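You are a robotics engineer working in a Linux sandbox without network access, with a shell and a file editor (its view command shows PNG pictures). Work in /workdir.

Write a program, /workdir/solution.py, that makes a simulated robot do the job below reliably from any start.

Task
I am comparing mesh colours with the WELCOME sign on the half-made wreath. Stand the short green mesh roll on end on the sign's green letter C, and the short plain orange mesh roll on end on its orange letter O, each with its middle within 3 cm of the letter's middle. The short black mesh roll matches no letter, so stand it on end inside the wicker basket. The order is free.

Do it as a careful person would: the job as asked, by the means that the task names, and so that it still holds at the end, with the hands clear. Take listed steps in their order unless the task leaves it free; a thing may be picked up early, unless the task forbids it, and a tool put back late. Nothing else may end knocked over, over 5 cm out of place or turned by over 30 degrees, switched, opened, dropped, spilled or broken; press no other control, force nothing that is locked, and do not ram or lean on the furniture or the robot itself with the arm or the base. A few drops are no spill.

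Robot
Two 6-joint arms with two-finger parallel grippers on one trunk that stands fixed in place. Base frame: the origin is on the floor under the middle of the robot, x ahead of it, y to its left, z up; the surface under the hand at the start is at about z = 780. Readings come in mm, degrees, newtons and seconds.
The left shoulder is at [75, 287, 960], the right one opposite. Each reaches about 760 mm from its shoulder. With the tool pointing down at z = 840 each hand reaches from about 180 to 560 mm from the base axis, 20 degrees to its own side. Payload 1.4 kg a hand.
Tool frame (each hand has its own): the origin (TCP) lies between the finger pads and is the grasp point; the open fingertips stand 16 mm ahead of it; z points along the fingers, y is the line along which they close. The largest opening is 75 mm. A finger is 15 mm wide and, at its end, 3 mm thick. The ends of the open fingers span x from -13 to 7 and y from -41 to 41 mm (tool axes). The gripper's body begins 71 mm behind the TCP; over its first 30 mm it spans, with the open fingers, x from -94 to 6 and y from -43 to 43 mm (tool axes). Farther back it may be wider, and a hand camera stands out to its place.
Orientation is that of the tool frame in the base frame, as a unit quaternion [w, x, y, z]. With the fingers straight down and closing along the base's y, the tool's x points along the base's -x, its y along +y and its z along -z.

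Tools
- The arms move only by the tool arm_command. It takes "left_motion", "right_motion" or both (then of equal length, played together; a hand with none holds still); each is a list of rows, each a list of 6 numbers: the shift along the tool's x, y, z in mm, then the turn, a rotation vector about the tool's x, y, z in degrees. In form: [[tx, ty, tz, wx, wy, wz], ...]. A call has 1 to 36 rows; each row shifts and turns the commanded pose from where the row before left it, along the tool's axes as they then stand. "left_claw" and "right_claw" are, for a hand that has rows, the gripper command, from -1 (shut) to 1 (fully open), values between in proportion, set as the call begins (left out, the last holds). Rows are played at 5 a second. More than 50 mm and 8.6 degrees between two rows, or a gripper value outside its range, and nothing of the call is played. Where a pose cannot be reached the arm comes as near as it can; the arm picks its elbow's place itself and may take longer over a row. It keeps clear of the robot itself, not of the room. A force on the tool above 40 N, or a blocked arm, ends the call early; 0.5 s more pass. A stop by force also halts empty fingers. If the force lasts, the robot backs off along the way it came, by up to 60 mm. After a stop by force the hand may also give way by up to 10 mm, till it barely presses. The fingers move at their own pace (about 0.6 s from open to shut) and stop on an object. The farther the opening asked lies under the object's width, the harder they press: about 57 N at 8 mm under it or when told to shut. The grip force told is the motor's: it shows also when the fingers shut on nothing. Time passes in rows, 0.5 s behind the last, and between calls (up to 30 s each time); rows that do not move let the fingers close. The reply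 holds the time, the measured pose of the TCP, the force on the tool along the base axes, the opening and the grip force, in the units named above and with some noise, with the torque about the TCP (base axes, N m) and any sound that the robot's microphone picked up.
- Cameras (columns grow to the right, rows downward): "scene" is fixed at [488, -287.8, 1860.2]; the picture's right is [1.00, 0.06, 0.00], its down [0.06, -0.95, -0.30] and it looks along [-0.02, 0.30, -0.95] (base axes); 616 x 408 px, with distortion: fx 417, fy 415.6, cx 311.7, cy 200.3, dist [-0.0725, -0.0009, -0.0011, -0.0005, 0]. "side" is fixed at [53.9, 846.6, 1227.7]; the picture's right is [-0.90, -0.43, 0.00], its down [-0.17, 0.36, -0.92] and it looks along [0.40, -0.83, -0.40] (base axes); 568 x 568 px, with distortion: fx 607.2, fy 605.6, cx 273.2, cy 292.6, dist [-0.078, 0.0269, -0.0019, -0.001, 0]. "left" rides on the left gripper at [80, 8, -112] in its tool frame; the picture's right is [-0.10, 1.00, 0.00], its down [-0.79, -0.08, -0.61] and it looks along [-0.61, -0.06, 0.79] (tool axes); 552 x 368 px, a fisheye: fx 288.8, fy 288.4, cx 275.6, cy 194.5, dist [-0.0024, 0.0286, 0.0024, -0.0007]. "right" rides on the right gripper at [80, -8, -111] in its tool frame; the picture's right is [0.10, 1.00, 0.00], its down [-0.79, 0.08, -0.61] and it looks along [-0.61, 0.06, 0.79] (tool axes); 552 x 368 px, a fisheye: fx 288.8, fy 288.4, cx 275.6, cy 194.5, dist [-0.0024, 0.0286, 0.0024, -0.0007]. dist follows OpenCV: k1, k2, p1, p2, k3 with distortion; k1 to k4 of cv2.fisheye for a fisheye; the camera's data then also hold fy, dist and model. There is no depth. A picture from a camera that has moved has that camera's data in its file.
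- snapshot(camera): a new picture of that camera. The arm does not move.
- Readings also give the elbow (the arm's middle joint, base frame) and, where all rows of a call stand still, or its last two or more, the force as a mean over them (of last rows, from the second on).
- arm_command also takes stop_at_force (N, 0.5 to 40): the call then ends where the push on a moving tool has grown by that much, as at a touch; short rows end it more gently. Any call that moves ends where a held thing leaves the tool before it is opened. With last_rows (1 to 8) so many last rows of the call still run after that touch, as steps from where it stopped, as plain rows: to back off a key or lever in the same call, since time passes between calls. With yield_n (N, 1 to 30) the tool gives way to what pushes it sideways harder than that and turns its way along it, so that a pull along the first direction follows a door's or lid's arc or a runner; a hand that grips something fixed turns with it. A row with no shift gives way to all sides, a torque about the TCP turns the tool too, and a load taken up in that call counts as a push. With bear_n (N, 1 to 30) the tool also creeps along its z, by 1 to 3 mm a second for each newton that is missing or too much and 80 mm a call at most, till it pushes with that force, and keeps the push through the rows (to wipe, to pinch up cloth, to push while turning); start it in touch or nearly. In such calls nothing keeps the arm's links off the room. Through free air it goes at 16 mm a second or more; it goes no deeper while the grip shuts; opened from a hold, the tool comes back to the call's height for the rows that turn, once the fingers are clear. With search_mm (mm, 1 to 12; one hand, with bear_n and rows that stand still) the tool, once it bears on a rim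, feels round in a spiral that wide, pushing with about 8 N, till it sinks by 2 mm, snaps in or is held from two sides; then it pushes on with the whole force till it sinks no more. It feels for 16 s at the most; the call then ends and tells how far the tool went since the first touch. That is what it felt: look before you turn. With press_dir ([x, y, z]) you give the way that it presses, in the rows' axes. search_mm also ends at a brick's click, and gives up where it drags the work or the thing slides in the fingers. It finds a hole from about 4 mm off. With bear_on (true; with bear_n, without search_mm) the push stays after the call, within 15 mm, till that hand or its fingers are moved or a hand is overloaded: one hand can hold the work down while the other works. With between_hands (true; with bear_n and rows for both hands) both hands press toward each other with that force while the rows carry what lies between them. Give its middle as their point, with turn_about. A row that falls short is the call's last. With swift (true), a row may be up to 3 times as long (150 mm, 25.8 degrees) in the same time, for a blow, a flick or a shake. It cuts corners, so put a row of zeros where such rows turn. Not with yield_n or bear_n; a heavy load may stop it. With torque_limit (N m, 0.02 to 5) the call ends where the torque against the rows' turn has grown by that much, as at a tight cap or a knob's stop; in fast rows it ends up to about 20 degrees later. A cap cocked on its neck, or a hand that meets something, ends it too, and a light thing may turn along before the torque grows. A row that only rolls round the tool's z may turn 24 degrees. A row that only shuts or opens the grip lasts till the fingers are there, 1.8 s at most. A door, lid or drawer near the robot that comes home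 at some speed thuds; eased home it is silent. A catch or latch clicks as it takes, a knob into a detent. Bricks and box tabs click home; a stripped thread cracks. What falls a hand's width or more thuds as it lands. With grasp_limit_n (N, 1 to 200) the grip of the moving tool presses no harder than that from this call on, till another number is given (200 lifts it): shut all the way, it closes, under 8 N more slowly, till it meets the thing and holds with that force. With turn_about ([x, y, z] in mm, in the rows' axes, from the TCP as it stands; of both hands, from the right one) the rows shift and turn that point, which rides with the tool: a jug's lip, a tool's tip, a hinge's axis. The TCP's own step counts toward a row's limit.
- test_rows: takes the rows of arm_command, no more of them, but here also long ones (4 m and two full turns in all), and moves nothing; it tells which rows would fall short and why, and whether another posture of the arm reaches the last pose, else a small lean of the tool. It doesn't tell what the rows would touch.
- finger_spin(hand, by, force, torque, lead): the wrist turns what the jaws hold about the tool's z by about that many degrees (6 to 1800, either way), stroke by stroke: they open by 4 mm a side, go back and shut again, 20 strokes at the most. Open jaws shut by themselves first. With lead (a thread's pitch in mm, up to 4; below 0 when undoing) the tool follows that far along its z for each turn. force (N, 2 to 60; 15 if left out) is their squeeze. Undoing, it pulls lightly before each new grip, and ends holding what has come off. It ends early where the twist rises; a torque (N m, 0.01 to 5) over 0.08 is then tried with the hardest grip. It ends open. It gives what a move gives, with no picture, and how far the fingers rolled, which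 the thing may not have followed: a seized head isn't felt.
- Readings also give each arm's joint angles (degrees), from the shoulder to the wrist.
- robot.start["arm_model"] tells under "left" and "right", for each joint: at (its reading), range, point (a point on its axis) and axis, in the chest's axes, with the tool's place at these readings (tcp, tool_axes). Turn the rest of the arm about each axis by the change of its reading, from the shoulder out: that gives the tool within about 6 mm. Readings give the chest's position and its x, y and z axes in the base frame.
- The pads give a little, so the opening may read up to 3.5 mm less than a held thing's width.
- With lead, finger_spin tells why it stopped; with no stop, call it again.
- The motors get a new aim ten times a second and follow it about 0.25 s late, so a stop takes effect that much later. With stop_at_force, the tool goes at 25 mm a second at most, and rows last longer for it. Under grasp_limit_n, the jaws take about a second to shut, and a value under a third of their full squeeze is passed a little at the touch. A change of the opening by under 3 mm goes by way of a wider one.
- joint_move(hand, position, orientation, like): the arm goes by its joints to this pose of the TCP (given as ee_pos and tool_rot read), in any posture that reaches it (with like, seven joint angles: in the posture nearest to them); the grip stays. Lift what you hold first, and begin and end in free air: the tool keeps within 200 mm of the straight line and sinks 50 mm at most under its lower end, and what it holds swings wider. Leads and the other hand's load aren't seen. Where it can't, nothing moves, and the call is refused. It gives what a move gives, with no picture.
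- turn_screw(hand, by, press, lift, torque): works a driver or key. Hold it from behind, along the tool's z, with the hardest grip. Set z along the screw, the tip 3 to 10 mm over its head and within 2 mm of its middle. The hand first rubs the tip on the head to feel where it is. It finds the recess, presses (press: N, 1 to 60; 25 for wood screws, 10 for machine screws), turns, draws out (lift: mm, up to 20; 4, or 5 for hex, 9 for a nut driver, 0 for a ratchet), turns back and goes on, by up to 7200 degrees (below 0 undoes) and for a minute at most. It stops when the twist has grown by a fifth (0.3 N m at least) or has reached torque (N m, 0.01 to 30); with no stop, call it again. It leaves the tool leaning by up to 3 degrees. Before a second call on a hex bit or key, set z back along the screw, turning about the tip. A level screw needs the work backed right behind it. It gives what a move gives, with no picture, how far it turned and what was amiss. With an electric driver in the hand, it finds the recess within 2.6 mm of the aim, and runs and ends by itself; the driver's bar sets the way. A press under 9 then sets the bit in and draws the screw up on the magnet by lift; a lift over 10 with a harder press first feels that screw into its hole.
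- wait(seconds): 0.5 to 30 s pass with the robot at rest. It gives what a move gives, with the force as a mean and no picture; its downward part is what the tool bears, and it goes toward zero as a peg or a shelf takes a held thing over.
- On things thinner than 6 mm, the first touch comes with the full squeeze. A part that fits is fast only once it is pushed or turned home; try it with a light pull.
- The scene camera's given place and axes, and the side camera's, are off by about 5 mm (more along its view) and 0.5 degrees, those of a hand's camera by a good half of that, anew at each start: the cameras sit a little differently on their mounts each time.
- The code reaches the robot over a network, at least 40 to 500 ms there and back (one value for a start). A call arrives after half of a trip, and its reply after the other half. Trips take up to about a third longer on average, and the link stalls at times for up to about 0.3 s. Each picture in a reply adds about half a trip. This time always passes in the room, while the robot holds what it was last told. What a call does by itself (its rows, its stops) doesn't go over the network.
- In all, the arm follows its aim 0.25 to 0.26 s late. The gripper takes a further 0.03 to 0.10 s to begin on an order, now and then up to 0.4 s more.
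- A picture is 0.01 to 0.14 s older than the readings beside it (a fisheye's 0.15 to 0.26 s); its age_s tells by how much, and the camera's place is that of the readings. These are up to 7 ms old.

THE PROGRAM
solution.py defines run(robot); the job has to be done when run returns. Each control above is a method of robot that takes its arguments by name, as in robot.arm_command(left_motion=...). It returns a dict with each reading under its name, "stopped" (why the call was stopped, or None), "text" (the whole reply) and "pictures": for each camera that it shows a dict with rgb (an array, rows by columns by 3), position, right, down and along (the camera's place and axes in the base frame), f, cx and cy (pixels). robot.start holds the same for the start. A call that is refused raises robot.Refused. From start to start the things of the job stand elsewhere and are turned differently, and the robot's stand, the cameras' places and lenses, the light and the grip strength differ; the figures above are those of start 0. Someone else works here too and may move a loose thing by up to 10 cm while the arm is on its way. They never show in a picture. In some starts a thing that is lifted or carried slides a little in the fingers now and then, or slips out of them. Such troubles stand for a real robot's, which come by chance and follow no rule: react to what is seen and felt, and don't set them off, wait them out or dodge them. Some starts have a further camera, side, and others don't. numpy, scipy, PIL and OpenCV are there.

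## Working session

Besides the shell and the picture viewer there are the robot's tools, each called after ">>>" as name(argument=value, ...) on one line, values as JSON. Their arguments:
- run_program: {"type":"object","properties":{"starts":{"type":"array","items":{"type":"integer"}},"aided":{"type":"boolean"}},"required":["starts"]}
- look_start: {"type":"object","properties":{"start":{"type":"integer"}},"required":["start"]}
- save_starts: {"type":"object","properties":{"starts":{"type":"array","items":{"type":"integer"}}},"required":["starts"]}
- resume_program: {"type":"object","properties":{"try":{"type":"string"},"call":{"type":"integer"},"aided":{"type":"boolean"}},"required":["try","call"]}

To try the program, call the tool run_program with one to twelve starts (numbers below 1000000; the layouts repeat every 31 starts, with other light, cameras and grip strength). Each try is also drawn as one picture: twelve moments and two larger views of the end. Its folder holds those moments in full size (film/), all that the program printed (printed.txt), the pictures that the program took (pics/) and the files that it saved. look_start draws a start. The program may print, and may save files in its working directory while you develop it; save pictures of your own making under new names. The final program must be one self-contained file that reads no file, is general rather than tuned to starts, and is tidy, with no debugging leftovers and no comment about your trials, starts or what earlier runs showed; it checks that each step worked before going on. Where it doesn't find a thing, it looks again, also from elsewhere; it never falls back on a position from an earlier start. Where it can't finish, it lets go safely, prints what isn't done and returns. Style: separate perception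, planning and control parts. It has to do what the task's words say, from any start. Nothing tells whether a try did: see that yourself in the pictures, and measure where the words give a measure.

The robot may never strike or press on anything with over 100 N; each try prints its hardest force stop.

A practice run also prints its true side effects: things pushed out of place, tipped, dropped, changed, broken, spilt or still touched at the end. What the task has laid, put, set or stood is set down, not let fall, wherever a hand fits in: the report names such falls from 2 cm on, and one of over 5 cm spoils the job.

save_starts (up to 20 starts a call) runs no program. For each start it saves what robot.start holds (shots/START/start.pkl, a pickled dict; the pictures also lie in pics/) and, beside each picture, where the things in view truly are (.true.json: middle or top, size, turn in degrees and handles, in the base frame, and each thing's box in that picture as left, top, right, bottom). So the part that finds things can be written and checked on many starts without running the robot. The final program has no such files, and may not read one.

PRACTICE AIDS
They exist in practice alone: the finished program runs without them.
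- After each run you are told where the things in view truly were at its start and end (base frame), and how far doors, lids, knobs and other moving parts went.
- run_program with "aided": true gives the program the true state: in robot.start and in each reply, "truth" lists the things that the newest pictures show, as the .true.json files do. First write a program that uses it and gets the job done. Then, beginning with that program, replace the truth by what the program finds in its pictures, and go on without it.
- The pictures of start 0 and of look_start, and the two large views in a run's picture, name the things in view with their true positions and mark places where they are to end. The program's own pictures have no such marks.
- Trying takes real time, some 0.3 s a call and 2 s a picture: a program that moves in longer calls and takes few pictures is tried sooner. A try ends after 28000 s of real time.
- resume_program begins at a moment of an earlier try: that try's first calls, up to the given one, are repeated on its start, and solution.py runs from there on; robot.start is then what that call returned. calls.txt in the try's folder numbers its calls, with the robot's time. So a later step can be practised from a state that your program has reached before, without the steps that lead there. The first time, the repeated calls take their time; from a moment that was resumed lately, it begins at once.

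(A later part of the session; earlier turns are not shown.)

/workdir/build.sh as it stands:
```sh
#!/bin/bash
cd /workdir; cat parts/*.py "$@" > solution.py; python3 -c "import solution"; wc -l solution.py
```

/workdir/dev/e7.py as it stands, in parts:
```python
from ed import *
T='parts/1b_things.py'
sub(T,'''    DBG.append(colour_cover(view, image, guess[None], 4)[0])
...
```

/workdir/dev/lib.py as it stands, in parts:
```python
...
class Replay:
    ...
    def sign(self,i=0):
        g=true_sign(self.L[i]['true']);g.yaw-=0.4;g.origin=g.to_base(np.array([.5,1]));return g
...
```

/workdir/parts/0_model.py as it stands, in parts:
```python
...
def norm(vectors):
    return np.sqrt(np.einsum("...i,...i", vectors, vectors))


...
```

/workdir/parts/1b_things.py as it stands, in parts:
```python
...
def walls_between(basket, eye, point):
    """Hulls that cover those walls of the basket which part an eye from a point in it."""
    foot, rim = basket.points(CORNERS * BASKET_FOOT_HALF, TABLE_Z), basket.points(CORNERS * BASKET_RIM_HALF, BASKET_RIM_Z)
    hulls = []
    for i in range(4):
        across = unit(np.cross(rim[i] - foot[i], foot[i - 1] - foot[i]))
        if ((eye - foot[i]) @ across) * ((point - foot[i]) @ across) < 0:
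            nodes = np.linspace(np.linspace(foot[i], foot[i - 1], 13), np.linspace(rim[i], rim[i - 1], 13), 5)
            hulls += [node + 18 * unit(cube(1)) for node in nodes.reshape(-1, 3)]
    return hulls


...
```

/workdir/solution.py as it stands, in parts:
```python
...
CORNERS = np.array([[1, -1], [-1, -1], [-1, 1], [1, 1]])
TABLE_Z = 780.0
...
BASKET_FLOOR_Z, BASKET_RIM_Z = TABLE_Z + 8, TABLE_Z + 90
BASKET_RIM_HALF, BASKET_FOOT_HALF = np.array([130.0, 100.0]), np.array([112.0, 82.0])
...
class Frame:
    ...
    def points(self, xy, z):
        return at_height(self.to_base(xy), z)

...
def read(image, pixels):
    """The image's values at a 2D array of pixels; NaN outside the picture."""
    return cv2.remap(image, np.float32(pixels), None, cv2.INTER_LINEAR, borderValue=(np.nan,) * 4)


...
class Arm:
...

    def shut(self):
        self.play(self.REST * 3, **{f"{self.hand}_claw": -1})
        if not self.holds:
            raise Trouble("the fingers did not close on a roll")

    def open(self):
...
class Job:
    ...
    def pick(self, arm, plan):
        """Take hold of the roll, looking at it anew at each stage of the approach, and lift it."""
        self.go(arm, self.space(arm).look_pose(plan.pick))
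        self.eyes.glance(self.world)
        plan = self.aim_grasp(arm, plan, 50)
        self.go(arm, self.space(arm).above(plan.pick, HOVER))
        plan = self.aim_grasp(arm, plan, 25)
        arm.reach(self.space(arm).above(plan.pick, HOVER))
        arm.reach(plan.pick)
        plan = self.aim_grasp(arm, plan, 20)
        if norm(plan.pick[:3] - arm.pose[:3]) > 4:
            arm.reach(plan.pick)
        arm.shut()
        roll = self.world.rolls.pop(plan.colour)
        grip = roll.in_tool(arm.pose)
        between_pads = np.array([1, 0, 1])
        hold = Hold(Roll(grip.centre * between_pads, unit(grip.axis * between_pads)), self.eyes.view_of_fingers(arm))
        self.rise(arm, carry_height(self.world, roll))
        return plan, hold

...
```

```bash
cd /workdir && python3 - <<'E'
p='parts/1b_things.py';s=open(p).read()
old="    foot, rim = basket.points(CORNERS * BASKET_FOOT_HALF, TABLE_Z), basket.points(CORNERS * BASKET_RIM_HALF, BASKET_RIM_Z)\n"
new="    foot = basket.points(CORNERS * BASKET_FOOT_HALF, TABLE_Z)\n    rim = basket.points(CORNERS * BASKET_RIM_HALF, BASKET_RIM_Z)\n"
assert old in s
open(p,'w').write(s.replace(old,new))
E
./build.sh; grep -n "^# ----" -B3 solution.py | sed -n 1,80p | cut -c1-60 | grep -v "^--" | awk 'NR<=60' ; grep -n "open(\|pickle\|truth\|DBG\|start [0-9]" solution.py; md5sum solution.py
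```

```text
1673 solution.py
18-from scipy.spatial import Delaunay
19-from scipy.spatial.transform import Rotation
20-
21:# -------------------------------------------------------
22-# Model: the things and the robot
23:# -------------------------------------------------------
305-            centre + 1.2 * radius * unit(cube(1)) for ce
306-
307-
308:# ------------------------------------------------------
309-# Perception: pictures and the sign
310:# ------------------------------------------------------
478-    return score > SIGN_SHOWS
479-
480-
481:# ------------------------------------------------------
482-# Perception: the rolls and the basket. A guess is a row
483-# a roll; x, y and yaw for the basket. Slack is how far 
484:# ------------------------------------------------------
790-    return found is not None
791-
792-
793:# ------------------------------------------------------
794-# Perception: the cameras together, calibrated on the si
795:# ------------------------------------------------------
935-        view.camera = self.rig.cameras[arm.hand]
936-        return view
937-
938:# ------------------------------------------------------
939-# Planning
940:# ------------------------------------------------------
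1317-    return min(rated, key=lambda item: item[0])[1] if r
1318-
1319-
1320:# -----------------------------------------------------
1321-# Control
1322:# -----------------------------------------------------
1467-        raise Trouble(f"the {self.hand} hand does not o
1468-
1469-
1470:# -----------------------------------------------------
1471-# The job
1472:# -----------------------------------------------------
1461:    def open(self):
1555:        arm.open()
1580:            arm.open()
1594:        arm.open()
e98a017bd0a8f0b502abd826c74c98c0  solution.py
```

```bash
cd /workdir && sed -i '1i\\' parts/2_planning.py && sed -i 's/def open(self)/def open_fingers(self)/; s/def shut(self)/def shut_fingers(self)/; s/arm\.open()/arm.open_fingers()/; s/arm\.shut()/arm.shut_fingers()/' parts/*.py && ./build.sh && sed -n 934,942p solution.py | cut -c1-50; grep -n "_fingers()" solution.py; md5sum solution.py
```

```text
1674 solution.py
        view = self.rig.view(*self.shoot(arm.hand)
        view.camera = self.rig.cameras[arm.hand]
        return view


# ------------------------------------------------
# Planning
# ------------------------------------------------

1556:        arm.open_fingers()
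1581:            arm.open_fingers()
1595:        arm.open_fingers()
1623:        arm.shut_fingers()
e67caaba177a7cad6a5904d9f010a1b5  solution.py
```

>>> run_program(starts=[325,326,327,328,329,330,331,332,333,334,335,336])

```text
start 325: the program ran to its end; ended at 353 s after 189 calls; force stops 0; side effects: none; picture: runs/031_start325/film.png
truly, at the start (base frame, mm): narrow black mesh roll middle [476.0, -10.0, 850.0], turned 101.0 degrees; basket top [419.0, 244.0, 788.0], turned -88.0 degrees; narrow green mesh roll middle [474.0, -110.0, 850.0], turned 17.0 degrees; welcome sign middle [763.0, -28.0, 801.0], turned -84.0 degrees; narrow orange mesh roll middle [307.0, -181.0, 850.0], turned -10.0 degrees; sign face top [774.0, -149.0, 803.0], turned -85.0 degrees; narrow white mesh roll middle [354.0, -400.0, 850.0], turned -90.0 degrees; curl basket middle [419.0, 244.0, 825.0], turned -88.0 degrees
truly, at the end (base frame, mm): narrow black mesh roll middle [416.0, 243.0, 858.0], turned 155.0 degrees; basket top [419.0, 244.0, 788.0], turned -88.0 degrees; narrow green mesh roll middle [752.0, -19.0, 873.0], turned 34.0 degrees; welcome sign middle [763.0, -28.0, 801.0], turned -84.0 degrees; narrow orange mesh roll middle [776.0, -100.0, 873.0], turned -64.0 degrees; sign face top [774.0, -149.0, 803.0], turned -85.0 degrees; narrow white mesh roll middle [354.0, -400.0, 850.0], turned -90.0 degrees; curl basket middle [419.0, 244.0, 825.0], turned -88.0 degrees
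Done: all three rolls stand in their places.

start 326: the program ran to its end; ended at 342 s after 185 calls; force stops 0; side effects: none; picture: runs/031_start326/film.png
truly, at the start (base frame, mm): narrow black mesh roll middle [532.0, -115.0, 850.0], turned -75.0 degrees; basket top [438.0, 192.0, 788.0], turned 135.0 degrees; narrow green mesh roll middle [356.0, -157.0, 850.0], turned -102.0 degrees; welcome sign middle [813.0, -178.0, 801.0], turned -84.0 degrees; narrow orange mesh roll middle [448.0, -216.0, 850.0], turned 98.0 degrees; sign face top [824.0, -299.0, 803.0], turned -85.0 degrees; curl basket middle [438.0, 192.0, 825.0], turned 135.0 degrees; narrow white mesh roll middle [381.0, -550.0, 850.0], turned -90.0 degrees
truly, at the end (base frame, mm): narrow black mesh roll middle [439.0, 190.0, 858.0], turned -21.0 degrees; basket top [438.0, 192.0, 788.0], turned 135.0 degrees; narrow green mesh roll middle [809.0, -168.0, 873.0], turned -156.0 degrees; welcome sign middle [813.0, -178.0, 801.0], turned -84.0 degrees; narrow orange mesh roll middle [817.0, -252.0, 873.0], turned 50.0 degrees; sign face top [824.0, -299.0, 803.0], turned -85.0 degrees; narrow white mesh roll middle [381.0, -550.0, 850.0], turned -90.0 degrees; curl basket middle [438.0, 192.0, 825.0], turned 135.0 degrees
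Done: all three rolls stand in their places.

start 327: the program ran to its end; ended at 375 s after 186 calls; force stops 0; side effects: none; picture: runs/031_start327/film.png
truly, at the start (base frame, mm): narrow black mesh roll middle [324.0, -66.0, 850.0], turned -44.0 degrees; basket top [412.0, 153.0, 789.0], turned -147.0 degrees; narrow green mesh roll middle [493.0, -195.0, 850.0], turned 151.0 degrees; welcome sign middle [763.0, -78.0, 801.0], turned -84.0 degrees; narrow orange mesh roll middle [430.0, -346.0, 850.0], turned 2.0 degrees; sign face top [775.0, -199.0, 803.0], turned -85.0 degrees; curl basket middle [412.0, 153.0, 826.0], turned -147.0 degrees; narrow white mesh roll middle [385.0, -542.0, 850.0], turned -90.0 degrees
truly, at the end (base frame, mm): narrow black mesh roll middle [409.0, 151.0, 859.0], turned -14.0 degrees; basket top [412.0, 153.0, 789.0], turned -147.0 degrees; narrow green mesh roll middle [759.0, -67.0, 873.0], turned 151.0 degrees; welcome sign middle [763.0, -78.0, 801.0], turned -84.0 degrees; narrow orange mesh roll middle [768.0, -151.0, 873.0], turned 44.0 degrees; sign face top [775.0, -199.0, 803.0], turned -85.0 degrees; narrow white mesh roll middle [385.0, -542.0, 850.0], turned -90.0 degrees; curl basket middle [412.0, 153.0, 826.0], turned -147.0 degrees
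Done: all three rolls stand in their places.

start 328: the program ran to its end; ended at 440 s after 193 calls; force stops 0; side effects: none; picture: runs/031_start328/film.png
truly, at the start (base frame, mm): narrow black mesh roll middle [480.0, -51.0, 850.0], turned -129.0 degrees; basket top [364.0, 164.0, 788.0], turned -97.0 degrees; narrow green mesh roll middle [417.0, -148.0, 850.0], turned 179.0 degrees; welcome sign middle [763.0, -28.0, 801.0], turned -84.0 degrees; narrow orange mesh roll middle [463.0, -350.0, 850.0], turned -65.0 degrees; sign face top [774.0, -149.0, 803.0], turned -85.0 degrees; curl basket middle [364.0, 164.0, 825.0], turned -97.0 degrees; narrow white mesh roll middle [385.0, -514.0, 850.0], turned -90.0 degrees
truly, at the end (base frame, mm): narrow black mesh roll middle [365.0, 162.0, 858.0], turned -111.0 degrees; basket top [364.0, 164.0, 788.0], turned -97.0 degrees; narrow green mesh roll middle [756.0, -17.0, 873.0], turned -168.0 degrees; welcome sign middle [763.0, -28.0, 801.0], turned -84.0 degrees; narrow orange mesh roll middle [772.0, -100.0, 873.0], turned -41.0 degrees; sign face top [774.0, -149.0, 803.0], turned -85.0 degrees; narrow white mesh roll middle [385.0, -514.0, 850.0], turned -90.0 degrees; curl basket middle [364.0, 164.0, 825.0], turned -97.0 degrees
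Done: all three rolls stand in their places.

start 329: the program ran to its end; ended at 401 s after 186 calls; force stops 0; side effects: none; picture: runs/031_start329/film.png
truly, at the start (base frame, mm): narrow black mesh roll middle [396.0, -173.0, 850.0], turned 80.0 degrees; basket top [362.0, 17.0, 788.0], turned 4.0 degrees; narrow green mesh roll middle [493.0, -402.0, 850.0], turned 75.0 degrees; welcome sign middle [763.0, -228.0, 801.0], turned -84.0 degrees; narrow orange mesh roll middle [347.0, -474.0, 850.0], turned 103.0 degrees; sign face top [775.0, -349.0, 803.0], turned -85.0 degrees; curl basket middle [362.0, 17.0, 825.0], turned 4.0 degrees; flat striped mesh piece middle [612.0, 450.0, 782.0], its own corners [[517.0, 577.0, 787.0], [517.0, 323.0, 790.0], [707.0, 323.0, 790.0], [707.0, 577.0, 787.0]], 100% lying open; narrow white mesh roll middle [385.0, -703.0, 850.0], turned -90.0 degrees
truly, at the end (base frame, mm): narrow black mesh roll middle [356.0, 16.0, 858.0], turned 104.0 degrees; basket top [362.0, 17.0, 788.0], turned 4.0 degrees; narrow green mesh roll middle [753.0, -214.0, 873.0], turned 58.0 degrees; welcome sign middle [763.0, -228.0, 801.0], turned -84.0 degrees; narrow orange mesh roll middle [772.0, -301.0, 873.0], turned 152.0 degrees; sign face top [775.0, -349.0, 803.0], turned -85.0 degrees
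Done: all three rolls stand in their places.

start 330: the program ran to its end; ended at 363 s after 187 calls; force stops 0; side effects: none; picture: runs/031_start330/film.png
truly, at the start (base frame, mm): narrow black mesh roll middle [413.0, -67.0, 850.0], turned -177.0 degrees; basket top [405.0, 186.0, 788.0], turned 123.0 degrees; narrow green mesh roll middle [404.0, -196.0, 850.0], turned -88.0 degrees; welcome sign middle [763.0, -128.0, 801.0], turned -84.0 degrees; narrow orange mesh roll middle [404.0, -301.0, 850.0], turned -77.0 degrees; sign face top [774.0, -249.0, 803.0], turned -85.0 degrees; curl basket middle [405.0, 186.0, 825.0], turned 123.0 degrees; narrow white mesh roll middle [313.0, -500.0, 850.0], turned -90.0 degrees
truly, at the end (base frame, mm): narrow black mesh roll middle [403.0, 180.0, 858.0], turned -154.0 degrees; basket top [405.0, 186.0, 788.0], turned 123.0 degrees; narrow green mesh roll middle [768.0, -113.0, 873.0], turned -63.0 degrees; welcome sign middle [763.0, -128.0, 801.0], turned -84.0 degrees; narrow orange mesh roll middle [774.0, -201.0, 873.0], turned -17.0 degrees; sign face top [774.0, -249.0, 803.0], turned -85.0 degrees; narrow white mesh roll middle [313.0, -500.0, 850.0], turned -90.0 degrees; curl basket middle [405.0, 186.0, 825.0], turned 123.0 degrees
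Done: all three rolls stand in their places.

start 331: the program ran to its end; ended at 338 s after 196 calls; force stops 0; side effects: none; picture: runs/031_start331/film.png
truly, at the start (base frame, mm): narrow black mesh roll middle [340.0, -101.0, 850.0], turned -109.0 degrees; basket top [461.0, 159.0, 789.0], turned 23.0 degrees; narrow green mesh roll middle [386.0, -180.0, 850.0], turned -90.0 degrees; welcome sign middle [813.0, -178.0, 801.0], turned -84.0 degrees; narrow orange mesh roll middle [473.0, -262.0, 850.0], turned 56.0 degrees; sign face top [824.0, -299.0, 803.0], turned -85.0 degrees; curl basket middle [461.0, 159.0, 826.0], turned 23.0 degrees; narrow white mesh roll middle [386.0, -550.0, 850.0], turned -90.0 degrees
truly, at the end (base frame, mm): narrow black mesh roll middle [457.0, 157.0, 859.0], turned -74.0 degrees; basket top [461.0, 159.0, 789.0], turned 23.0 degrees; narrow green mesh roll middle [819.0, -169.0, 873.0], turned -150.0 degrees; welcome sign middle [813.0, -178.0, 801.0], turned -84.0 degrees; narrow orange mesh roll middle [817.0, -254.0, 873.0], turned 26.0 degrees; sign face top [824.0, -299.0, 803.0], turned -85.0 degrees; narrow white mesh roll middle [386.0, -550.0, 850.0], turned -90.0 degrees; curl basket middle [461.0, 159.0, 826.0], turned 23.0 degrees
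Done: all three rolls stand in their places.

start 332: the program ran to its end; ended at 358 s after 188 calls; force stops 0; side effects: none; picture: runs/031_start332/film.png
truly, at the start (base frame, mm): narrow black mesh roll middle [488.0, -83.0, 850.0], turned -14.0 degrees; basket top [459.0, 229.0, 789.0], turned 162.0 degrees; narrow green mesh roll middle [457.0, -179.0, 850.0], turned 102.0 degrees; welcome sign middle [813.0, -178.0, 801.0], turned -84.0 degrees; narrow orange mesh roll middle [360.0, -433.0, 850.0], turned -174.0 degrees; sign face top [824.0, -299.0, 803.0], turned -85.0 degrees; curl basket middle [459.0, 229.0, 826.0], turned 162.0 degrees; narrow white mesh roll middle [367.0, -550.0, 850.0], turned -90.0 degrees
truly, at the end (base frame, mm): narrow black mesh roll middle [456.0, 229.0, 859.0], turned 52.0 degrees; basket top [459.0, 229.0, 789.0], turned 162.0 degrees; narrow green mesh roll middle [809.0, -170.0, 873.0], turned 93.0 degrees; welcome sign middle [813.0, -178.0, 801.0], turned -84.0 degrees; narrow orange mesh roll middle [814.0, -253.0, 873.0], turned -113.0 degrees; sign face top [824.0, -299.0, 803.0], turned -85.0 degrees; narrow white mesh roll middle [367.0, -550.0, 850.0], turned -90.0 degrees; curl basket middle [459.0, 229.0, 826.0], turned 162.0 degrees
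Done: all three rolls stand in their places.

start 333: the program ran to its end; ended at 346 s after 188 calls; force stops 0; side effects: none; picture: runs/031_start333/film.png
truly, at the start (base frame, mm): narrow black mesh roll middle [336.0, 142.0, 850.0], turned -16.0 degrees; basket top [321.0, 468.0, 788.0], turned 1.0 degrees; narrow green mesh roll middle [258.0, 110.0, 850.0], turned -5.0 degrees; welcome sign middle [713.0, 22.0, 801.0], turned -84.0 degrees; narrow orange mesh roll middle [410.0, -75.0, 850.0], turned 110.0 degrees; sign face top [724.0, -99.0, 803.0], turned -85.0 degrees; narrow white mesh roll middle [335.0, -296.0, 850.0], turned -90.0 degrees; curl basket middle [321.0, 468.0, 825.0], turned 1.0 degrees
truly, at the end (base frame, mm): narrow black mesh roll middle [326.0, 467.0, 858.0], turned 8.0 degrees; basket top [321.0, 468.0, 788.0], turned 1.0 degrees; narrow green mesh roll middle [710.0, 32.0, 873.0], turned 62.0 degrees; welcome sign middle [713.0, 22.0, 801.0], turned -84.0 degrees; narrow orange mesh roll middle [721.0, -49.0, 873.0], turned 92.0 degrees; sign face top [724.0, -99.0, 803.0], turned -85.0 degrees; narrow white mesh roll middle [335.0, -296.0, 850.0], turned -90.0 degrees; curl basket middle [321.0, 468.0, 825.0], turned 1.0 degrees
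Done: all three rolls stand in their places.

start 334: the program ran to its end; ended at 367 s after 192 calls; force stops 0; side effects: none; picture: runs/031_start334/film.png
truly, at the start (base frame, mm): narrow black mesh roll middle [384.0, -331.0, 850.0], turned -116.0 degrees; basket top [411.0, -124.0, 788.0], turned -107.0 degrees; narrow green mesh roll middle [385.0, -438.0, 850.0], turned -90.0 degrees; welcome sign middle [763.0, -328.0, 801.0], turned -84.0 degrees; narrow orange mesh roll middle [306.0, -597.0, 850.0], turned 132.0 degrees; sign face top [775.0, -449.0, 803.0], turned -85.0 degrees; curl basket middle [411.0, -124.0, 825.0], turned -107.0 degrees; flat striped mesh piece middle [612.0, 350.0, 782.0], its own corners [[517.0, 477.0, 787.0], [517.0, 223.0, 790.0], [707.0, 223.0, 790.0], [707.0, 477.0, 787.0]], 100% lying open; narrow white mesh roll middle [385.0, -808.0, 850.0], turned -90.0 degrees
truly, at the end (base frame, mm): narrow black mesh roll middle [413.0, -129.0, 858.0], turned -134.0 degrees; basket top [411.0, -124.0, 788.0], turned -107.0 degrees; narrow green mesh roll middle [761.0, -318.0, 873.0], turned -92.0 degrees; welcome sign middle [763.0, -328.0, 801.0], turned -84.0 degrees; narrow orange mesh roll middle [770.0, -400.0, 873.0], turned 173.0 degrees; sign face top [775.0, -449.0, 803.0], turned -85.0 degrees; curl basket middle [411.0, -124.0, 825.0], turned -107.0 degrees
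Done: all three rolls stand in their places.

start 335: the program ran to its end; ended at 353 s after 187 calls; force stops 0; side effects: none; picture: runs/031_start335/film.png
truly, at the start (base frame, mm): narrow black mesh roll middle [482.0, -15.0, 850.0], turned 56.0 degrees; basket top [429.0, 171.0, 789.0], turned 176.0 degrees; narrow green mesh roll middle [492.0, -138.0, 850.0], turned -42.0 degrees; welcome sign middle [763.0, 22.0, 801.0], turned -84.0 degrees; narrow orange mesh roll middle [385.0, -202.0, 850.0], turned -90.0 degrees; sign face top [774.0, -99.0, 803.0], turned -85.0 degrees; curl basket middle [429.0, 171.0, 826.0], turned 176.0 degrees; narrow white mesh roll middle [385.0, -432.0, 850.0], turned -90.0 degrees
truly, at the end (base frame, mm): narrow black mesh roll middle [427.0, 172.0, 859.0], turned 75.0 degrees; basket top [429.0, 171.0, 789.0], turned 176.0 degrees; narrow green mesh roll middle [763.0, 34.0, 873.0], turned -36.0 degrees; welcome sign middle [763.0, 22.0, 801.0], turned -84.0 degrees; narrow orange mesh roll middle [767.0, -54.0, 873.0], turned -67.0 degrees; sign face top [774.0, -99.0, 803.0], turned -85.0 degrees; narrow white mesh roll middle [385.0, -432.0, 850.0], turned -90.0 degrees; curl basket middle [429.0, 171.0, 826.0], turned 176.0 degrees
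Done: all three rolls stand in their places.

start 336: the program ran to its end; ended at 373 s after 186 calls; force stops 0; side effects: none; picture: runs/031_start336/film.png
truly, at the start (base frame, mm): narrow black mesh roll middle [450.0, 49.0, 850.0], turned -84.0 degrees; basket top [335.0, 270.0, 788.0], turned -53.0 degrees; narrow green mesh roll middle [453.0, -116.0, 851.0], turned -71.0 degrees; welcome sign middle [713.0, -78.0, 801.0], turned -84.0 degrees; narrow orange mesh roll middle [431.0, -329.0, 850.0], turned -3.0 degrees; sign face top [725.0, -199.0, 803.0], turned -85.0 degrees; narrow white mesh roll middle [367.0, -450.0, 850.0], turned -90.0 degrees; curl basket middle [335.0, 270.0, 825.0], turned -53.0 degrees; flat striped mesh piece middle [562.0, 600.0, 782.0], its own corners [[467.0, 727.0, 787.0], [467.0, 473.0, 790.0], [657.0, 473.0, 790.0], [657.0, 727.0, 787.0]], 100% lying open
truly, at the end (base frame, mm): narrow black mesh roll middle [335.0, 268.0, 858.0], turned -54.0 degrees; basket top [335.0, 270.0, 788.0], turned -53.0 degrees; narrow green mesh roll middle [710.0, -70.0, 873.0], turned -59.0 degrees; welcome sign middle [713.0, -78.0, 801.0], turned -84.0 degrees; narrow orange mesh roll middle [724.0, -153.0, 873.0], turned 27.0 degrees; sign face top [725.0, -199.0, 803.0], turned -85.0 degrees; narrow white mesh roll middle [367.0, -450.0, 850.0], turned -90.0 degrees; curl basket middle [335.0, 270.0, 825.0], turned -53.0 degrees
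Done: all three rolls stand in their places.
```

```bash
cd /workdir && cat > dev/measure.py <<'E'
import sys, numpy as np
# start sign(x,y) green(x,y) orange(x,y)
worst=0
for l in sys.stdin:
    n,*v=l.split(); s,g,o=np.array(v,float).reshape(3,2)
    a,b=np.linalg.norm(g-s-[1,-1]),np.linalg.norm(o-s-[11.4,-68]); worst=max(worst,a,b)
    print(n,'C %.0f O %.0f'%(a,b),end=' | ')
print('worst %.1f'%worst)
E
python3 dev/measure.py <<'E'
325 763 -28 752 -19 776 -100
326 813 -178 809 -168 817 -252
327 763 -78 759 -67 768 -151
328 763 -28 756 -17 772 -100
329 763 -228 753 -214 772 -301
330 763 -128 768 -113 774 -201
331 813 -178 819 -169 817 -254
332 813 -178 809 -170 814 -253
333 713 22 710 32 721 -49
334 763 -328 761 -318 770 -400
335 763 22 763 34 767 -54
336 713 -78 710 -70 724 -153
E
```

```text
325 C 16 O 4 | 326 C 12 O 10 | 327 C 13 O 8 | 328 C 14 O 5 | 329 C 19 O 6 | 330 C 16 O 5 | 331 C 11 O 11 | 332 C 10 O 13 | 333 C 12 O 5 | 334 C 11 O 6 | 335 C 13 O 11 | 336 C 10 O 7 | worst 18.6
```

View /workdir/runs/031_start329/film.png

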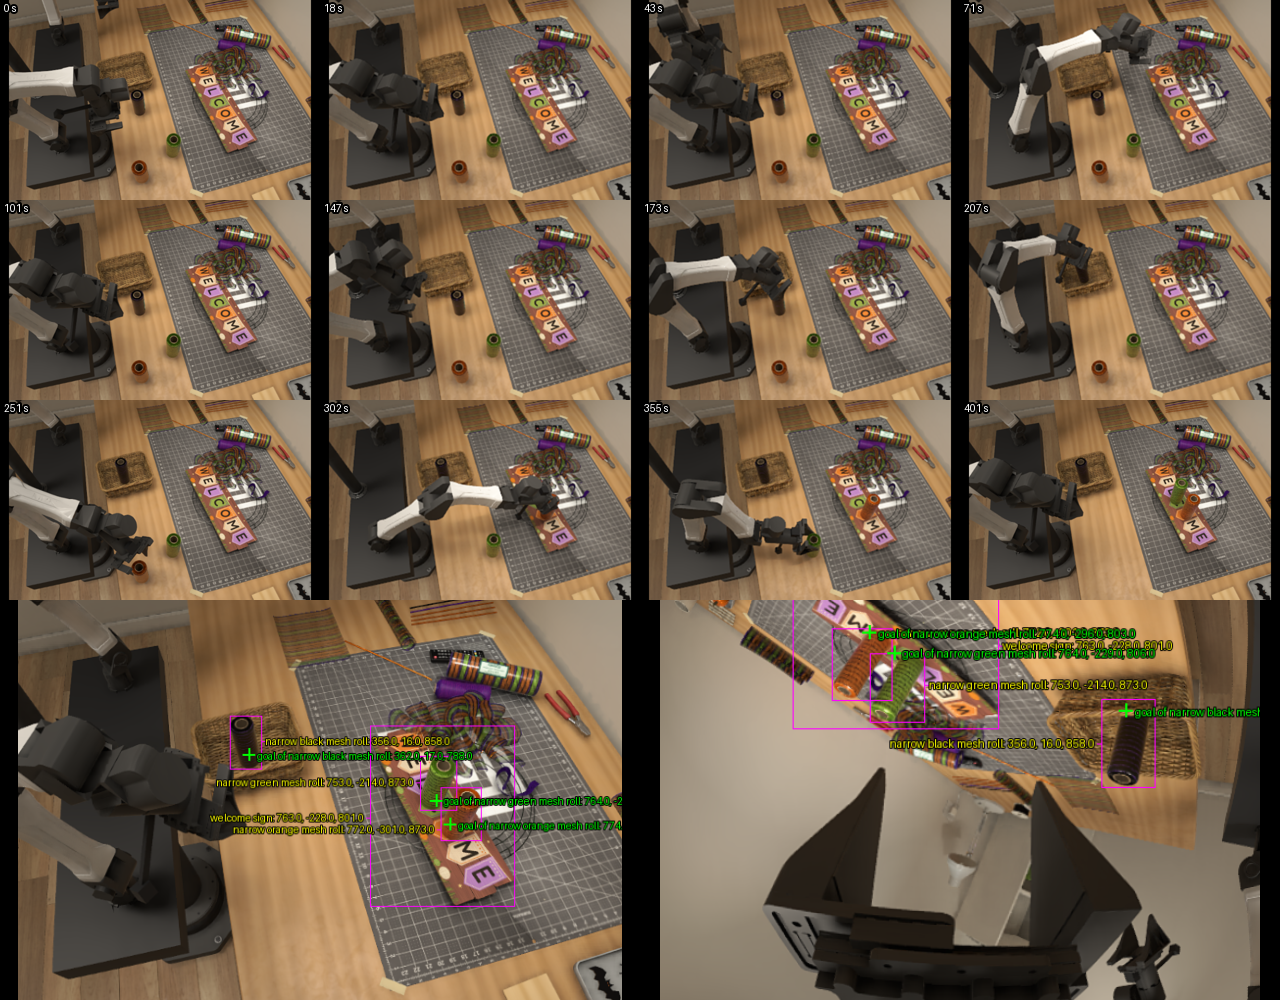

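>>> run_program(starts=[337,338,339,340,341,342,343,345,346,347,348,349])

```text
start 337: the program ran to its end; ended at 409 s after 192 calls; force stops 0; side effects: none; picture: runs/032_start337/film.png
truly, at the start (base frame, mm): narrow black mesh roll middle [327.0, 129.0, 850.0], turned -93.0 degrees; basket top [374.0, 496.0, 788.0], turned 106.0 degrees; narrow green mesh roll middle [306.0, 54.0, 850.0], turned 176.0 degrees; welcome sign middle [763.0, 22.0, 801.0], turned -84.0 degrees; narrow orange mesh roll middle [384.0, -70.0, 850.0], turned -78.0 degrees; sign face top [774.0, -99.0, 803.0], turned -85.0 degrees; narrow white mesh roll middle [385.0, -258.0, 850.0], turned -90.0 degrees; curl basket middle [374.0, 496.0, 825.0], turned 106.0 degrees
truly, at the end (base frame, mm): narrow black mesh roll middle [373.0, 489.0, 858.0], turned -130.0 degrees; basket top [374.0, 496.0, 788.0], turned 106.0 degrees; narrow green mesh roll middle [760.0, 32.0, 873.0], turned -154.0 degrees; welcome sign middle [763.0, 22.0, 801.0], turned -84.0 degrees; narrow orange mesh roll middle [777.0, -49.0, 873.0], turned -95.0 degrees; sign face top [774.0, -99.0, 803.0], turned -85.0 degrees; narrow white mesh roll middle [385.0, -258.0, 850.0], turned -90.0 degrees; curl basket middle [374.0, 496.0, 825.0], turned 106.0 degrees
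Done: all three rolls stand in their places.

start 338: the program ran to its end; ended at 374 s after 189 calls; force stops 0; side effects: none; picture: runs/032_start338/film.png
truly, at the start (base frame, mm): narrow black mesh roll middle [357.0, 18.0, 850.0], turned 67.0 degrees; basket top [441.0, 232.0, 789.0], turned -78.0 degrees; narrow green mesh roll middle [287.0, -110.0, 850.0], turned -76.0 degrees; welcome sign middle [763.0, -128.0, 801.0], turned -84.0 degrees; narrow orange mesh roll middle [504.0, -170.0, 850.0], turned -5.0 degrees; sign face top [774.0, -249.0, 803.0], turned -85.0 degrees; narrow white mesh roll middle [385.0, -402.0, 850.0], turned -90.0 degrees; curl basket middle [441.0, 232.0, 826.0], turned -78.0 degrees; flat striped mesh piece middle [612.0, 550.0, 782.0], its own corners [[517.0, 677.0, 787.0], [517.0, 423.0, 790.0], [707.0, 423.0, 790.0], [708.0, 677.0, 787.0]], 100% lying open
truly, at the end (base frame, mm): narrow black mesh roll middle [434.0, 236.0, 859.0], turned 108.0 degrees; basket top [441.0, 232.0, 789.0], turned -78.0 degrees; narrow green mesh roll middle [757.0, -117.0, 873.0], turned -172.0 degrees; welcome sign middle [763.0, -128.0, 801.0], turned -84.0 degrees; narrow orange mesh roll middle [776.0, -199.0, 873.0], turned -17.0 degrees; sign face top [774.0, -249.0, 803.0], turned -85.0 degrees; narrow white mesh roll middle [385.0, -402.0, 850.0], turned -90.0 degrees; curl basket middle [441.0, 232.0, 826.0], turned -78.0 degrees
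Done: all three rolls stand in their places.

start 339: the program ran to its end; ended at 396 s after 187 calls; force stops 0; side effects: none; picture: runs/032_start339/film.png
truly, at the start (base frame, mm): narrow black mesh roll middle [346.0, 254.0, 850.0], turned -9.0 degrees; basket top [419.0, 531.0, 788.0], turned 46.0 degrees; narrow green mesh roll middle [528.0, 274.0, 850.0], turned 126.0 degrees; welcome sign middle [813.0, 222.0, 801.0], turned -84.0 degrees; narrow orange mesh roll middle [405.0, 48.0, 850.0], turned 89.0 degrees; sign face top [825.0, 101.0, 803.0], turned -85.0 degrees; narrow white mesh roll middle [435.0, -208.0, 850.0], turned -90.0 degrees; curl basket middle [419.0, 531.0, 825.0], turned 46.0 degrees; small bowl middle [710.0, -430.0, 801.0], turned -90.0 degrees; sponge middle [730.0, -590.0, 796.0]
truly, at the end (base frame, mm): narrow black mesh roll middle [421.0, 525.0, 858.0], turned 32.0 degrees; narrow green mesh roll middle [808.0, 233.0, 873.0], turned 119.0 degrees; welcome sign middle [813.0, 222.0, 801.0], turned -84.0 degrees; narrow orange mesh roll middle [805.0, 143.0, 873.0], turned 115.0 degrees; sign face top [825.0, 101.0, 803.0], turned -85.0 degrees; narrow white mesh roll middle [435.0, -208.0, 850.0], turned -90.0 degrees; curl basket middle [419.0, 531.0, 825.0], turned 46.0 degrees
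Done: all three rolls stand in their places.

start 340: the program ran to its end; ended at 412 s after 198 calls; force stops 0; side effects: none; picture: runs/032_start340/film.png
truly, at the start (base frame, mm): narrow black mesh roll middle [493.0, 86.0, 850.0], turned 41.0 degrees; basket top [704.0, 245.0, 788.0], turned 135.0 degrees; narrow green mesh roll middle [389.0, 64.0, 850.0], turned -135.0 degrees; welcome sign middle [732.0, -277.0, 801.0], turned -129.0 degrees; narrow orange mesh roll middle [343.0, -63.0, 850.0], turned -9.0 degrees; sign face top [654.0, -370.0, 803.0], turned -130.0 degrees; narrow white mesh roll middle [414.0, -197.0, 850.0], turned -135.0 degrees
truly, at the end (base frame, mm): narrow black mesh roll middle [687.0, 246.0, 858.0], turned 65.0 degrees; basket top [704.0, 245.0, 788.0], turned 135.0 degrees; narrow green mesh roll middle [740.0, -268.0, 873.0], turned -129.0 degrees; welcome sign middle [732.0, -277.0, 801.0], turned -129.0 degrees; narrow orange mesh roll middle [691.0, -337.0, 873.0], turned -28.0 degrees; sign face top [654.0, -370.0, 803.0], turned -130.0 degrees; narrow white mesh roll middle [414.0, -197.0, 850.0], turned -135.0 degrees
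Done: all three rolls stand in their places.

start 341: the program ran to its end; ended at 354 s after 192 calls; force stops 0; side effects: none; picture: runs/032_start341/film.png
truly, at the start (base frame, mm): narrow black mesh roll middle [447.0, -10.0, 850.0], turned -52.0 degrees; basket top [383.0, 312.0, 788.0], turned 109.0 degrees; narrow green mesh roll middle [390.0, -92.0, 850.0], turned 89.0 degrees; welcome sign middle [763.0, -28.0, 801.0], turned -84.0 degrees; narrow orange mesh roll middle [461.0, -304.0, 850.0], turned 127.0 degrees; sign face top [775.0, -149.0, 803.0], turned -85.0 degrees; narrow white mesh roll middle [385.0, -487.0, 850.0], turned -90.0 degrees; curl basket middle [383.0, 312.0, 825.0], turned 109.0 degrees
truly, at the end (base frame, mm): narrow black mesh roll middle [383.0, 310.0, 858.0], turned 38.0 degrees; basket top [383.0, 312.0, 788.0], turned 109.0 degrees; narrow green mesh roll middle [751.0, -16.0, 873.0], turned 101.0 degrees; welcome sign middle [763.0, -28.0, 801.0], turned -84.0 degrees; narrow orange mesh roll middle [770.0, -104.0, 873.0], turned 145.0 degrees; sign face top [775.0, -149.0, 803.0], turned -85.0 degrees; narrow white mesh roll middle [385.0, -487.0, 850.0], turned -90.0 degrees; curl basket middle [383.0, 312.0, 825.0], turned 109.0 degrees
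Done: all three rolls stand in their places.

start 342: the program ran to its end; ended at 385 s after 191 calls; force stops 0; side effects: none; picture: runs/032_start342/film.png
truly, at the start (base frame, mm): narrow black mesh roll middle [547.0, -23.0, 850.0], turned 54.0 degrees; basket top [433.0, 166.0, 788.0], turned -16.0 degrees; narrow green mesh roll middle [422.0, -114.0, 850.0], turned 13.0 degrees; welcome sign middle [813.0, -178.0, 801.0], turned -84.0 degrees; narrow orange mesh roll middle [344.0, -177.0, 850.0], turned 104.0 degrees; sign face top [824.0, -299.0, 803.0], turned -85.0 degrees; curl basket middle [433.0, 166.0, 825.0], turned -16.0 degrees; narrow white mesh roll middle [435.0, -496.0, 850.0], turned -90.0 degrees
truly, at the end (base frame, mm): narrow black mesh roll middle [428.0, 165.0, 858.0], turned 66.0 degrees; basket top [433.0, 166.0, 788.0], turned -16.0 degrees; narrow green mesh roll middle [811.0, -167.0, 873.0], turned -5.0 degrees; welcome sign middle [813.0, -178.0, 801.0], turned -84.0 degrees; narrow orange mesh roll middle [820.0, -253.0, 873.0], turned 51.0 degrees; sign face top [824.0, -299.0, 803.0], turned -85.0 degrees; narrow white mesh roll middle [435.0, -496.0, 850.0], turned -90.0 degrees; curl basket middle [433.0, 166.0, 825.0], turned -16.0 degrees
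Done: all three rolls stand in their places.

start 343: the program ran to its end; ended at 350 s after 190 calls; force stops 0; side effects: none; picture: runs/032_start343/film.png
truly, at the start (base frame, mm): narrow black mesh roll middle [444.0, -13.0, 850.0], turned 67.0 degrees; basket top [403.0, 413.0, 788.0], turned 11.0 degrees; narrow green mesh roll middle [313.0, 92.0, 850.0], turned 118.0 degrees; welcome sign middle [763.0, 72.0, 801.0], turned -84.0 degrees; narrow orange mesh roll middle [367.0, -170.0, 850.0], turned -92.0 degrees; sign face top [774.0, -49.0, 803.0], turned -85.0 degrees; narrow white mesh roll middle [385.0, -370.0, 850.0], turned -90.0 degrees; curl basket middle [403.0, 413.0, 825.0], turned 11.0 degrees
truly, at the end (base frame, mm): narrow black mesh roll middle [400.0, 411.0, 858.0], turned 127.0 degrees; basket top [403.0, 413.0, 788.0], turned 11.0 degrees; narrow green mesh roll middle [758.0, 84.0, 873.0], turned 142.0 degrees; welcome sign middle [763.0, 72.0, 801.0], turned -84.0 degrees; narrow orange mesh roll middle [765.0, 0.0, 873.0], turned -56.0 degrees; sign face top [774.0, -49.0, 803.0], turned -85.0 degrees; narrow white mesh roll middle [385.0, -370.0, 850.0], turned -90.0 degrees; curl basket middle [403.0, 413.0, 825.0], turned 11.0 degrees
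Done: all three rolls stand in their places.

start 345: the program ran to its end; ended at 549 s after 323 calls; force stops 0; side effects: none; picture: runs/032_start345/film.png
truly, at the start (base frame, mm): narrow black mesh roll middle [441.0, 186.0, 850.0], turned 52.0 degrees; basket top [422.0, 364.0, 789.0], turned 7.0 degrees; narrow green mesh roll middle [413.0, 1.0, 850.0], turned 27.0 degrees; welcome sign middle [763.0, 72.0, 801.0], turned -84.0 degrees; narrow orange mesh roll middle [323.0, -183.0, 850.0], turned -93.0 degrees; sign face top [774.0, -49.0, 803.0], turned -85.0 degrees; narrow white mesh roll middle [324.0, -300.0, 850.0], turned -90.0 degrees; curl basket middle [422.0, 364.0, 826.0], turned 7.0 degrees
truly, at the end (base frame, mm): narrow black mesh roll middle [417.0, 361.0, 859.0], turned 81.0 degrees; basket top [422.0, 364.0, 789.0], turned 7.0 degrees; narrow green mesh roll middle [756.0, 81.0, 873.0], turned 33.0 degrees; welcome sign middle [763.0, 72.0, 801.0], turned -84.0 degrees; narrow orange mesh roll middle [781.0, -10.0, 873.0], turned -57.0 degrees; sign face top [775.0, -49.0, 803.0], turned -85.0 degrees; narrow white mesh roll middle [324.0, -300.0, 850.0], turned -90.0 degrees; curl basket middle [422.0, 364.0, 826.0], turned 7.0 degrees
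Trying again to set the orange roll down: it does not rest as planned.
Trying again to set the orange roll down: it does not rest as planned.
Trying again to set the orange roll down: it does not rest as planned.
Trying again to set the orange roll down: it does not rest as planned.
Trying again to set the orange roll down: it does not rest as planned.
Done: all three rolls stand in their places.

start 346: the program ran to its end; ended at 338 s after 187 calls; force stops 0; side effects: none; picture: runs/032_start346/film.png
truly, at the start (base frame, mm): narrow black mesh roll middle [404.0, 194.0, 850.0], turned 162.0 degrees; basket top [218.0, 659.0, 788.0], turned 119.0 degrees; narrow green mesh roll middle [361.0, -11.0, 850.0], turned -25.0 degrees; welcome sign middle [713.0, 22.0, 801.0], turned -84.0 degrees; narrow orange mesh roll middle [371.0, -123.0, 850.0], turned 84.0 degrees; sign face top [724.0, -99.0, 803.0], turned -85.0 degrees; curl basket middle [218.0, 659.0, 825.0], turned 119.0 degrees; narrow white mesh roll middle [335.0, -401.0, 850.0], turned -90.0 degrees
truly, at the end (base frame, mm): narrow black mesh roll middle [222.0, 658.0, 858.0], turned -113.0 degrees; basket top [218.0, 659.0, 788.0], turned 119.0 degrees; narrow green mesh roll middle [716.0, 30.0, 873.0], turned -19.0 degrees; welcome sign middle [713.0, 22.0, 801.0], turned -84.0 degrees; narrow orange mesh roll middle [721.0, -50.0, 873.0], turned 72.0 degrees; sign face top [724.0, -99.0, 803.0], turned -85.0 degrees; narrow white mesh roll middle [335.0, -401.0, 850.0], turned -90.0 degrees
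Done: all three rolls stand in their places.

start 347: the program ran to its end; ended at 359 s after 192 calls; force stops 0; side effects: none; picture: runs/032_start347/film.png
truly, at the start (base frame, mm): narrow black mesh roll middle [466.0, -73.0, 850.0], turned 14.0 degrees; basket top [392.0, 172.0, 788.0], turned 150.0 degrees; narrow green mesh roll middle [320.0, -145.0, 850.0], turned 179.0 degrees; welcome sign middle [763.0, -28.0, 801.0], turned -84.0 degrees; narrow orange mesh roll middle [439.0, -339.0, 850.0], turned 145.0 degrees; sign face top [774.0, -149.0, 803.0], turned -85.0 degrees; curl basket middle [392.0, 172.0, 825.0], turned 150.0 degrees; narrow white mesh roll middle [385.0, -505.0, 850.0], turned -90.0 degrees
truly, at the end (base frame, mm): narrow black mesh roll middle [391.0, 172.0, 858.0], turned 32.0 degrees; basket top [392.0, 172.0, 788.0], turned 150.0 degrees; narrow green mesh roll middle [757.0, -20.0, 873.0], turned -151.0 degrees; welcome sign middle [763.0, -28.0, 801.0], turned -84.0 degrees; narrow orange mesh roll middle [767.0, -102.0, 873.0], turned 169.0 degrees; sign face top [774.0, -149.0, 803.0], turned -85.0 degrees; narrow white mesh roll middle [385.0, -505.0, 850.0], turned -90.0 degrees; curl basket middle [392.0, 172.0, 825.0], turned 150.0 degrees
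Done: all three rolls stand in their places.

start 348: the program ran to its end; ended at 366 s after 197 calls; force stops 0; side effects: none; picture: runs/032_start348/film.png
truly, at the start (base frame, mm): narrow black mesh roll middle [458.0, 41.0, 850.0], turned -169.0 degrees; basket top [376.0, 377.0, 788.0], turned -66.0 degrees; narrow green mesh roll middle [359.0, -10.0, 850.0], turned -47.0 degrees; welcome sign middle [763.0, 22.0, 801.0], turned -84.0 degrees; narrow orange mesh roll middle [354.0, -225.0, 850.0], turned 91.0 degrees; sign face top [774.0, -99.0, 803.0], turned -85.0 degrees; narrow white mesh roll middle [385.0, -407.0, 850.0], turned -90.0 degrees; curl basket middle [376.0, 377.0, 825.0], turned -66.0 degrees
truly, at the end (base frame, mm): narrow black mesh roll middle [370.0, 378.0, 858.0], turned -150.0 degrees; basket top [376.0, 377.0, 788.0], turned -66.0 degrees; narrow green mesh roll middle [752.0, 34.0, 873.0], turned -43.0 degrees; welcome sign middle [763.0, 22.0, 801.0], turned -84.0 degrees; narrow orange mesh roll middle [763.0, -52.0, 873.0], turned 51.0 degrees; sign face top [774.0, -99.0, 803.0], turned -85.0 degrees; narrow white mesh roll middle [385.0, -407.0, 850.0], turned -90.0 degrees; curl basket middle [376.0, 377.0, 825.0], turned -66.0 degrees
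Done: all three rolls stand in their places.

start 349: the program ran to its end; ended at 337 s after 188 calls; force stops 0; side effects: none; picture: runs/032_start349/film.png
truly, at the start (base frame, mm): narrow black mesh roll middle [495.0, -29.0, 850.0], turned -59.0 degrees; basket top [376.0, 251.0, 788.0], turned 61.0 degrees; narrow green mesh roll middle [334.0, -33.0, 850.0], turned -70.0 degrees; welcome sign middle [763.0, -28.0, 801.0], turned -84.0 degrees; narrow orange mesh roll middle [446.0, -255.0, 850.0], turned -89.0 degrees; sign face top [774.0, -149.0, 803.0], turned -85.0 degrees; curl basket middle [376.0, 251.0, 825.0], turned 61.0 degrees; narrow white mesh roll middle [385.0, -451.0, 850.0], turned -90.0 degrees
truly, at the end (base frame, mm): narrow black mesh roll middle [369.0, 251.0, 858.0], turned -35.0 degrees; basket top [376.0, 251.0, 788.0], turned 61.0 degrees; narrow green mesh roll middle [759.0, -16.0, 873.0], turned -88.0 degrees; welcome sign middle [763.0, -28.0, 801.0], turned -84.0 degrees; narrow orange mesh roll middle [769.0, -104.0, 873.0], turned -54.0 degrees; sign face top [774.0, -149.0, 803.0], turned -85.0 degrees; narrow white mesh roll middle [385.0, -451.0, 850.0], turned -90.0 degrees; curl basket middle [376.0, 251.0, 825.0], turned 61.0 degrees
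Done: all three rolls stand in their places.
```

```bash
cd /workdir && cp solution.py dev/final_v1.py && python3 dev/measure.py <<'E'
337 763 22 760 32 777 -49
338 763 -128 757 -117 776 -199
339 813 222 808 233 805 143
341 763 -28 751 -16 770 -104
342 813 -178 811 -167 820 -253
343 763 72 758 84 765 0
345 763 72 756 81 781 -10
346 713 22 716 30 721 -50
347 763 -28 757 -20 767 -102
348 763 22 752 34 763 -52
349 763 -28 759 -16 769 -104
E
ls runs/032_start345/pics | grep png | tr '\n' ' ' | sed 's/.png//g; s/_scene/S/g; s/_side/D/g; s/_left/L/g; s/_right/R/g'; cat parts_v3/*.py dev/harness.py > solution.py
```

```text
337 C 12 O 4 | 338 C 14 O 3 | 339 C 13 O 22 | 341 C 18 O 9 | 342 C 12 O 8 | 343 C 14 O 10 | 345 C 13 O 15 | 346 C 9 O 5 | 347 C 11 O 10 | 348 C 18 O 13 | 349 C 14 O 10 | worst 22.3
000L 000R 000S 000D 008S 009D 015L 019L 023L 027L 034R 038R 042R 046R 051S 052R 053L 054D 060S 061R 062L 063D 070S 071R 072L 073D 075L 079L 083L 088L 091L 095S 096R 097L 098D 100L 108L 111L 115S 116R 117L 118D 120L 128L 131L 134S 135R 136L 137D 139L 147L 150L 153S 154R 155L 156D 158L 166L 169L 172S 173R 174L 175D 177L 185L 188L 191S 192R 193L 194D 196L 204L 209L 212S 213R 214L 215D 219S 220R 221L 222D 224L 227L 231L 234L 238L 241S 242R 243L 244D 246L 253L 258L 261S 262R 263L 264D 267S 268R 269L 270D 272L 275L 280L 283L 286L 290S 291R 292L 293D 295L 300L 304L 308S 309R 310L 311D 314S 315R 316L 317D 319L 322L 327L 330L 333L 337S 338R 339L 340D 342L 347L 351L 354S 355R 356L 357D 
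```

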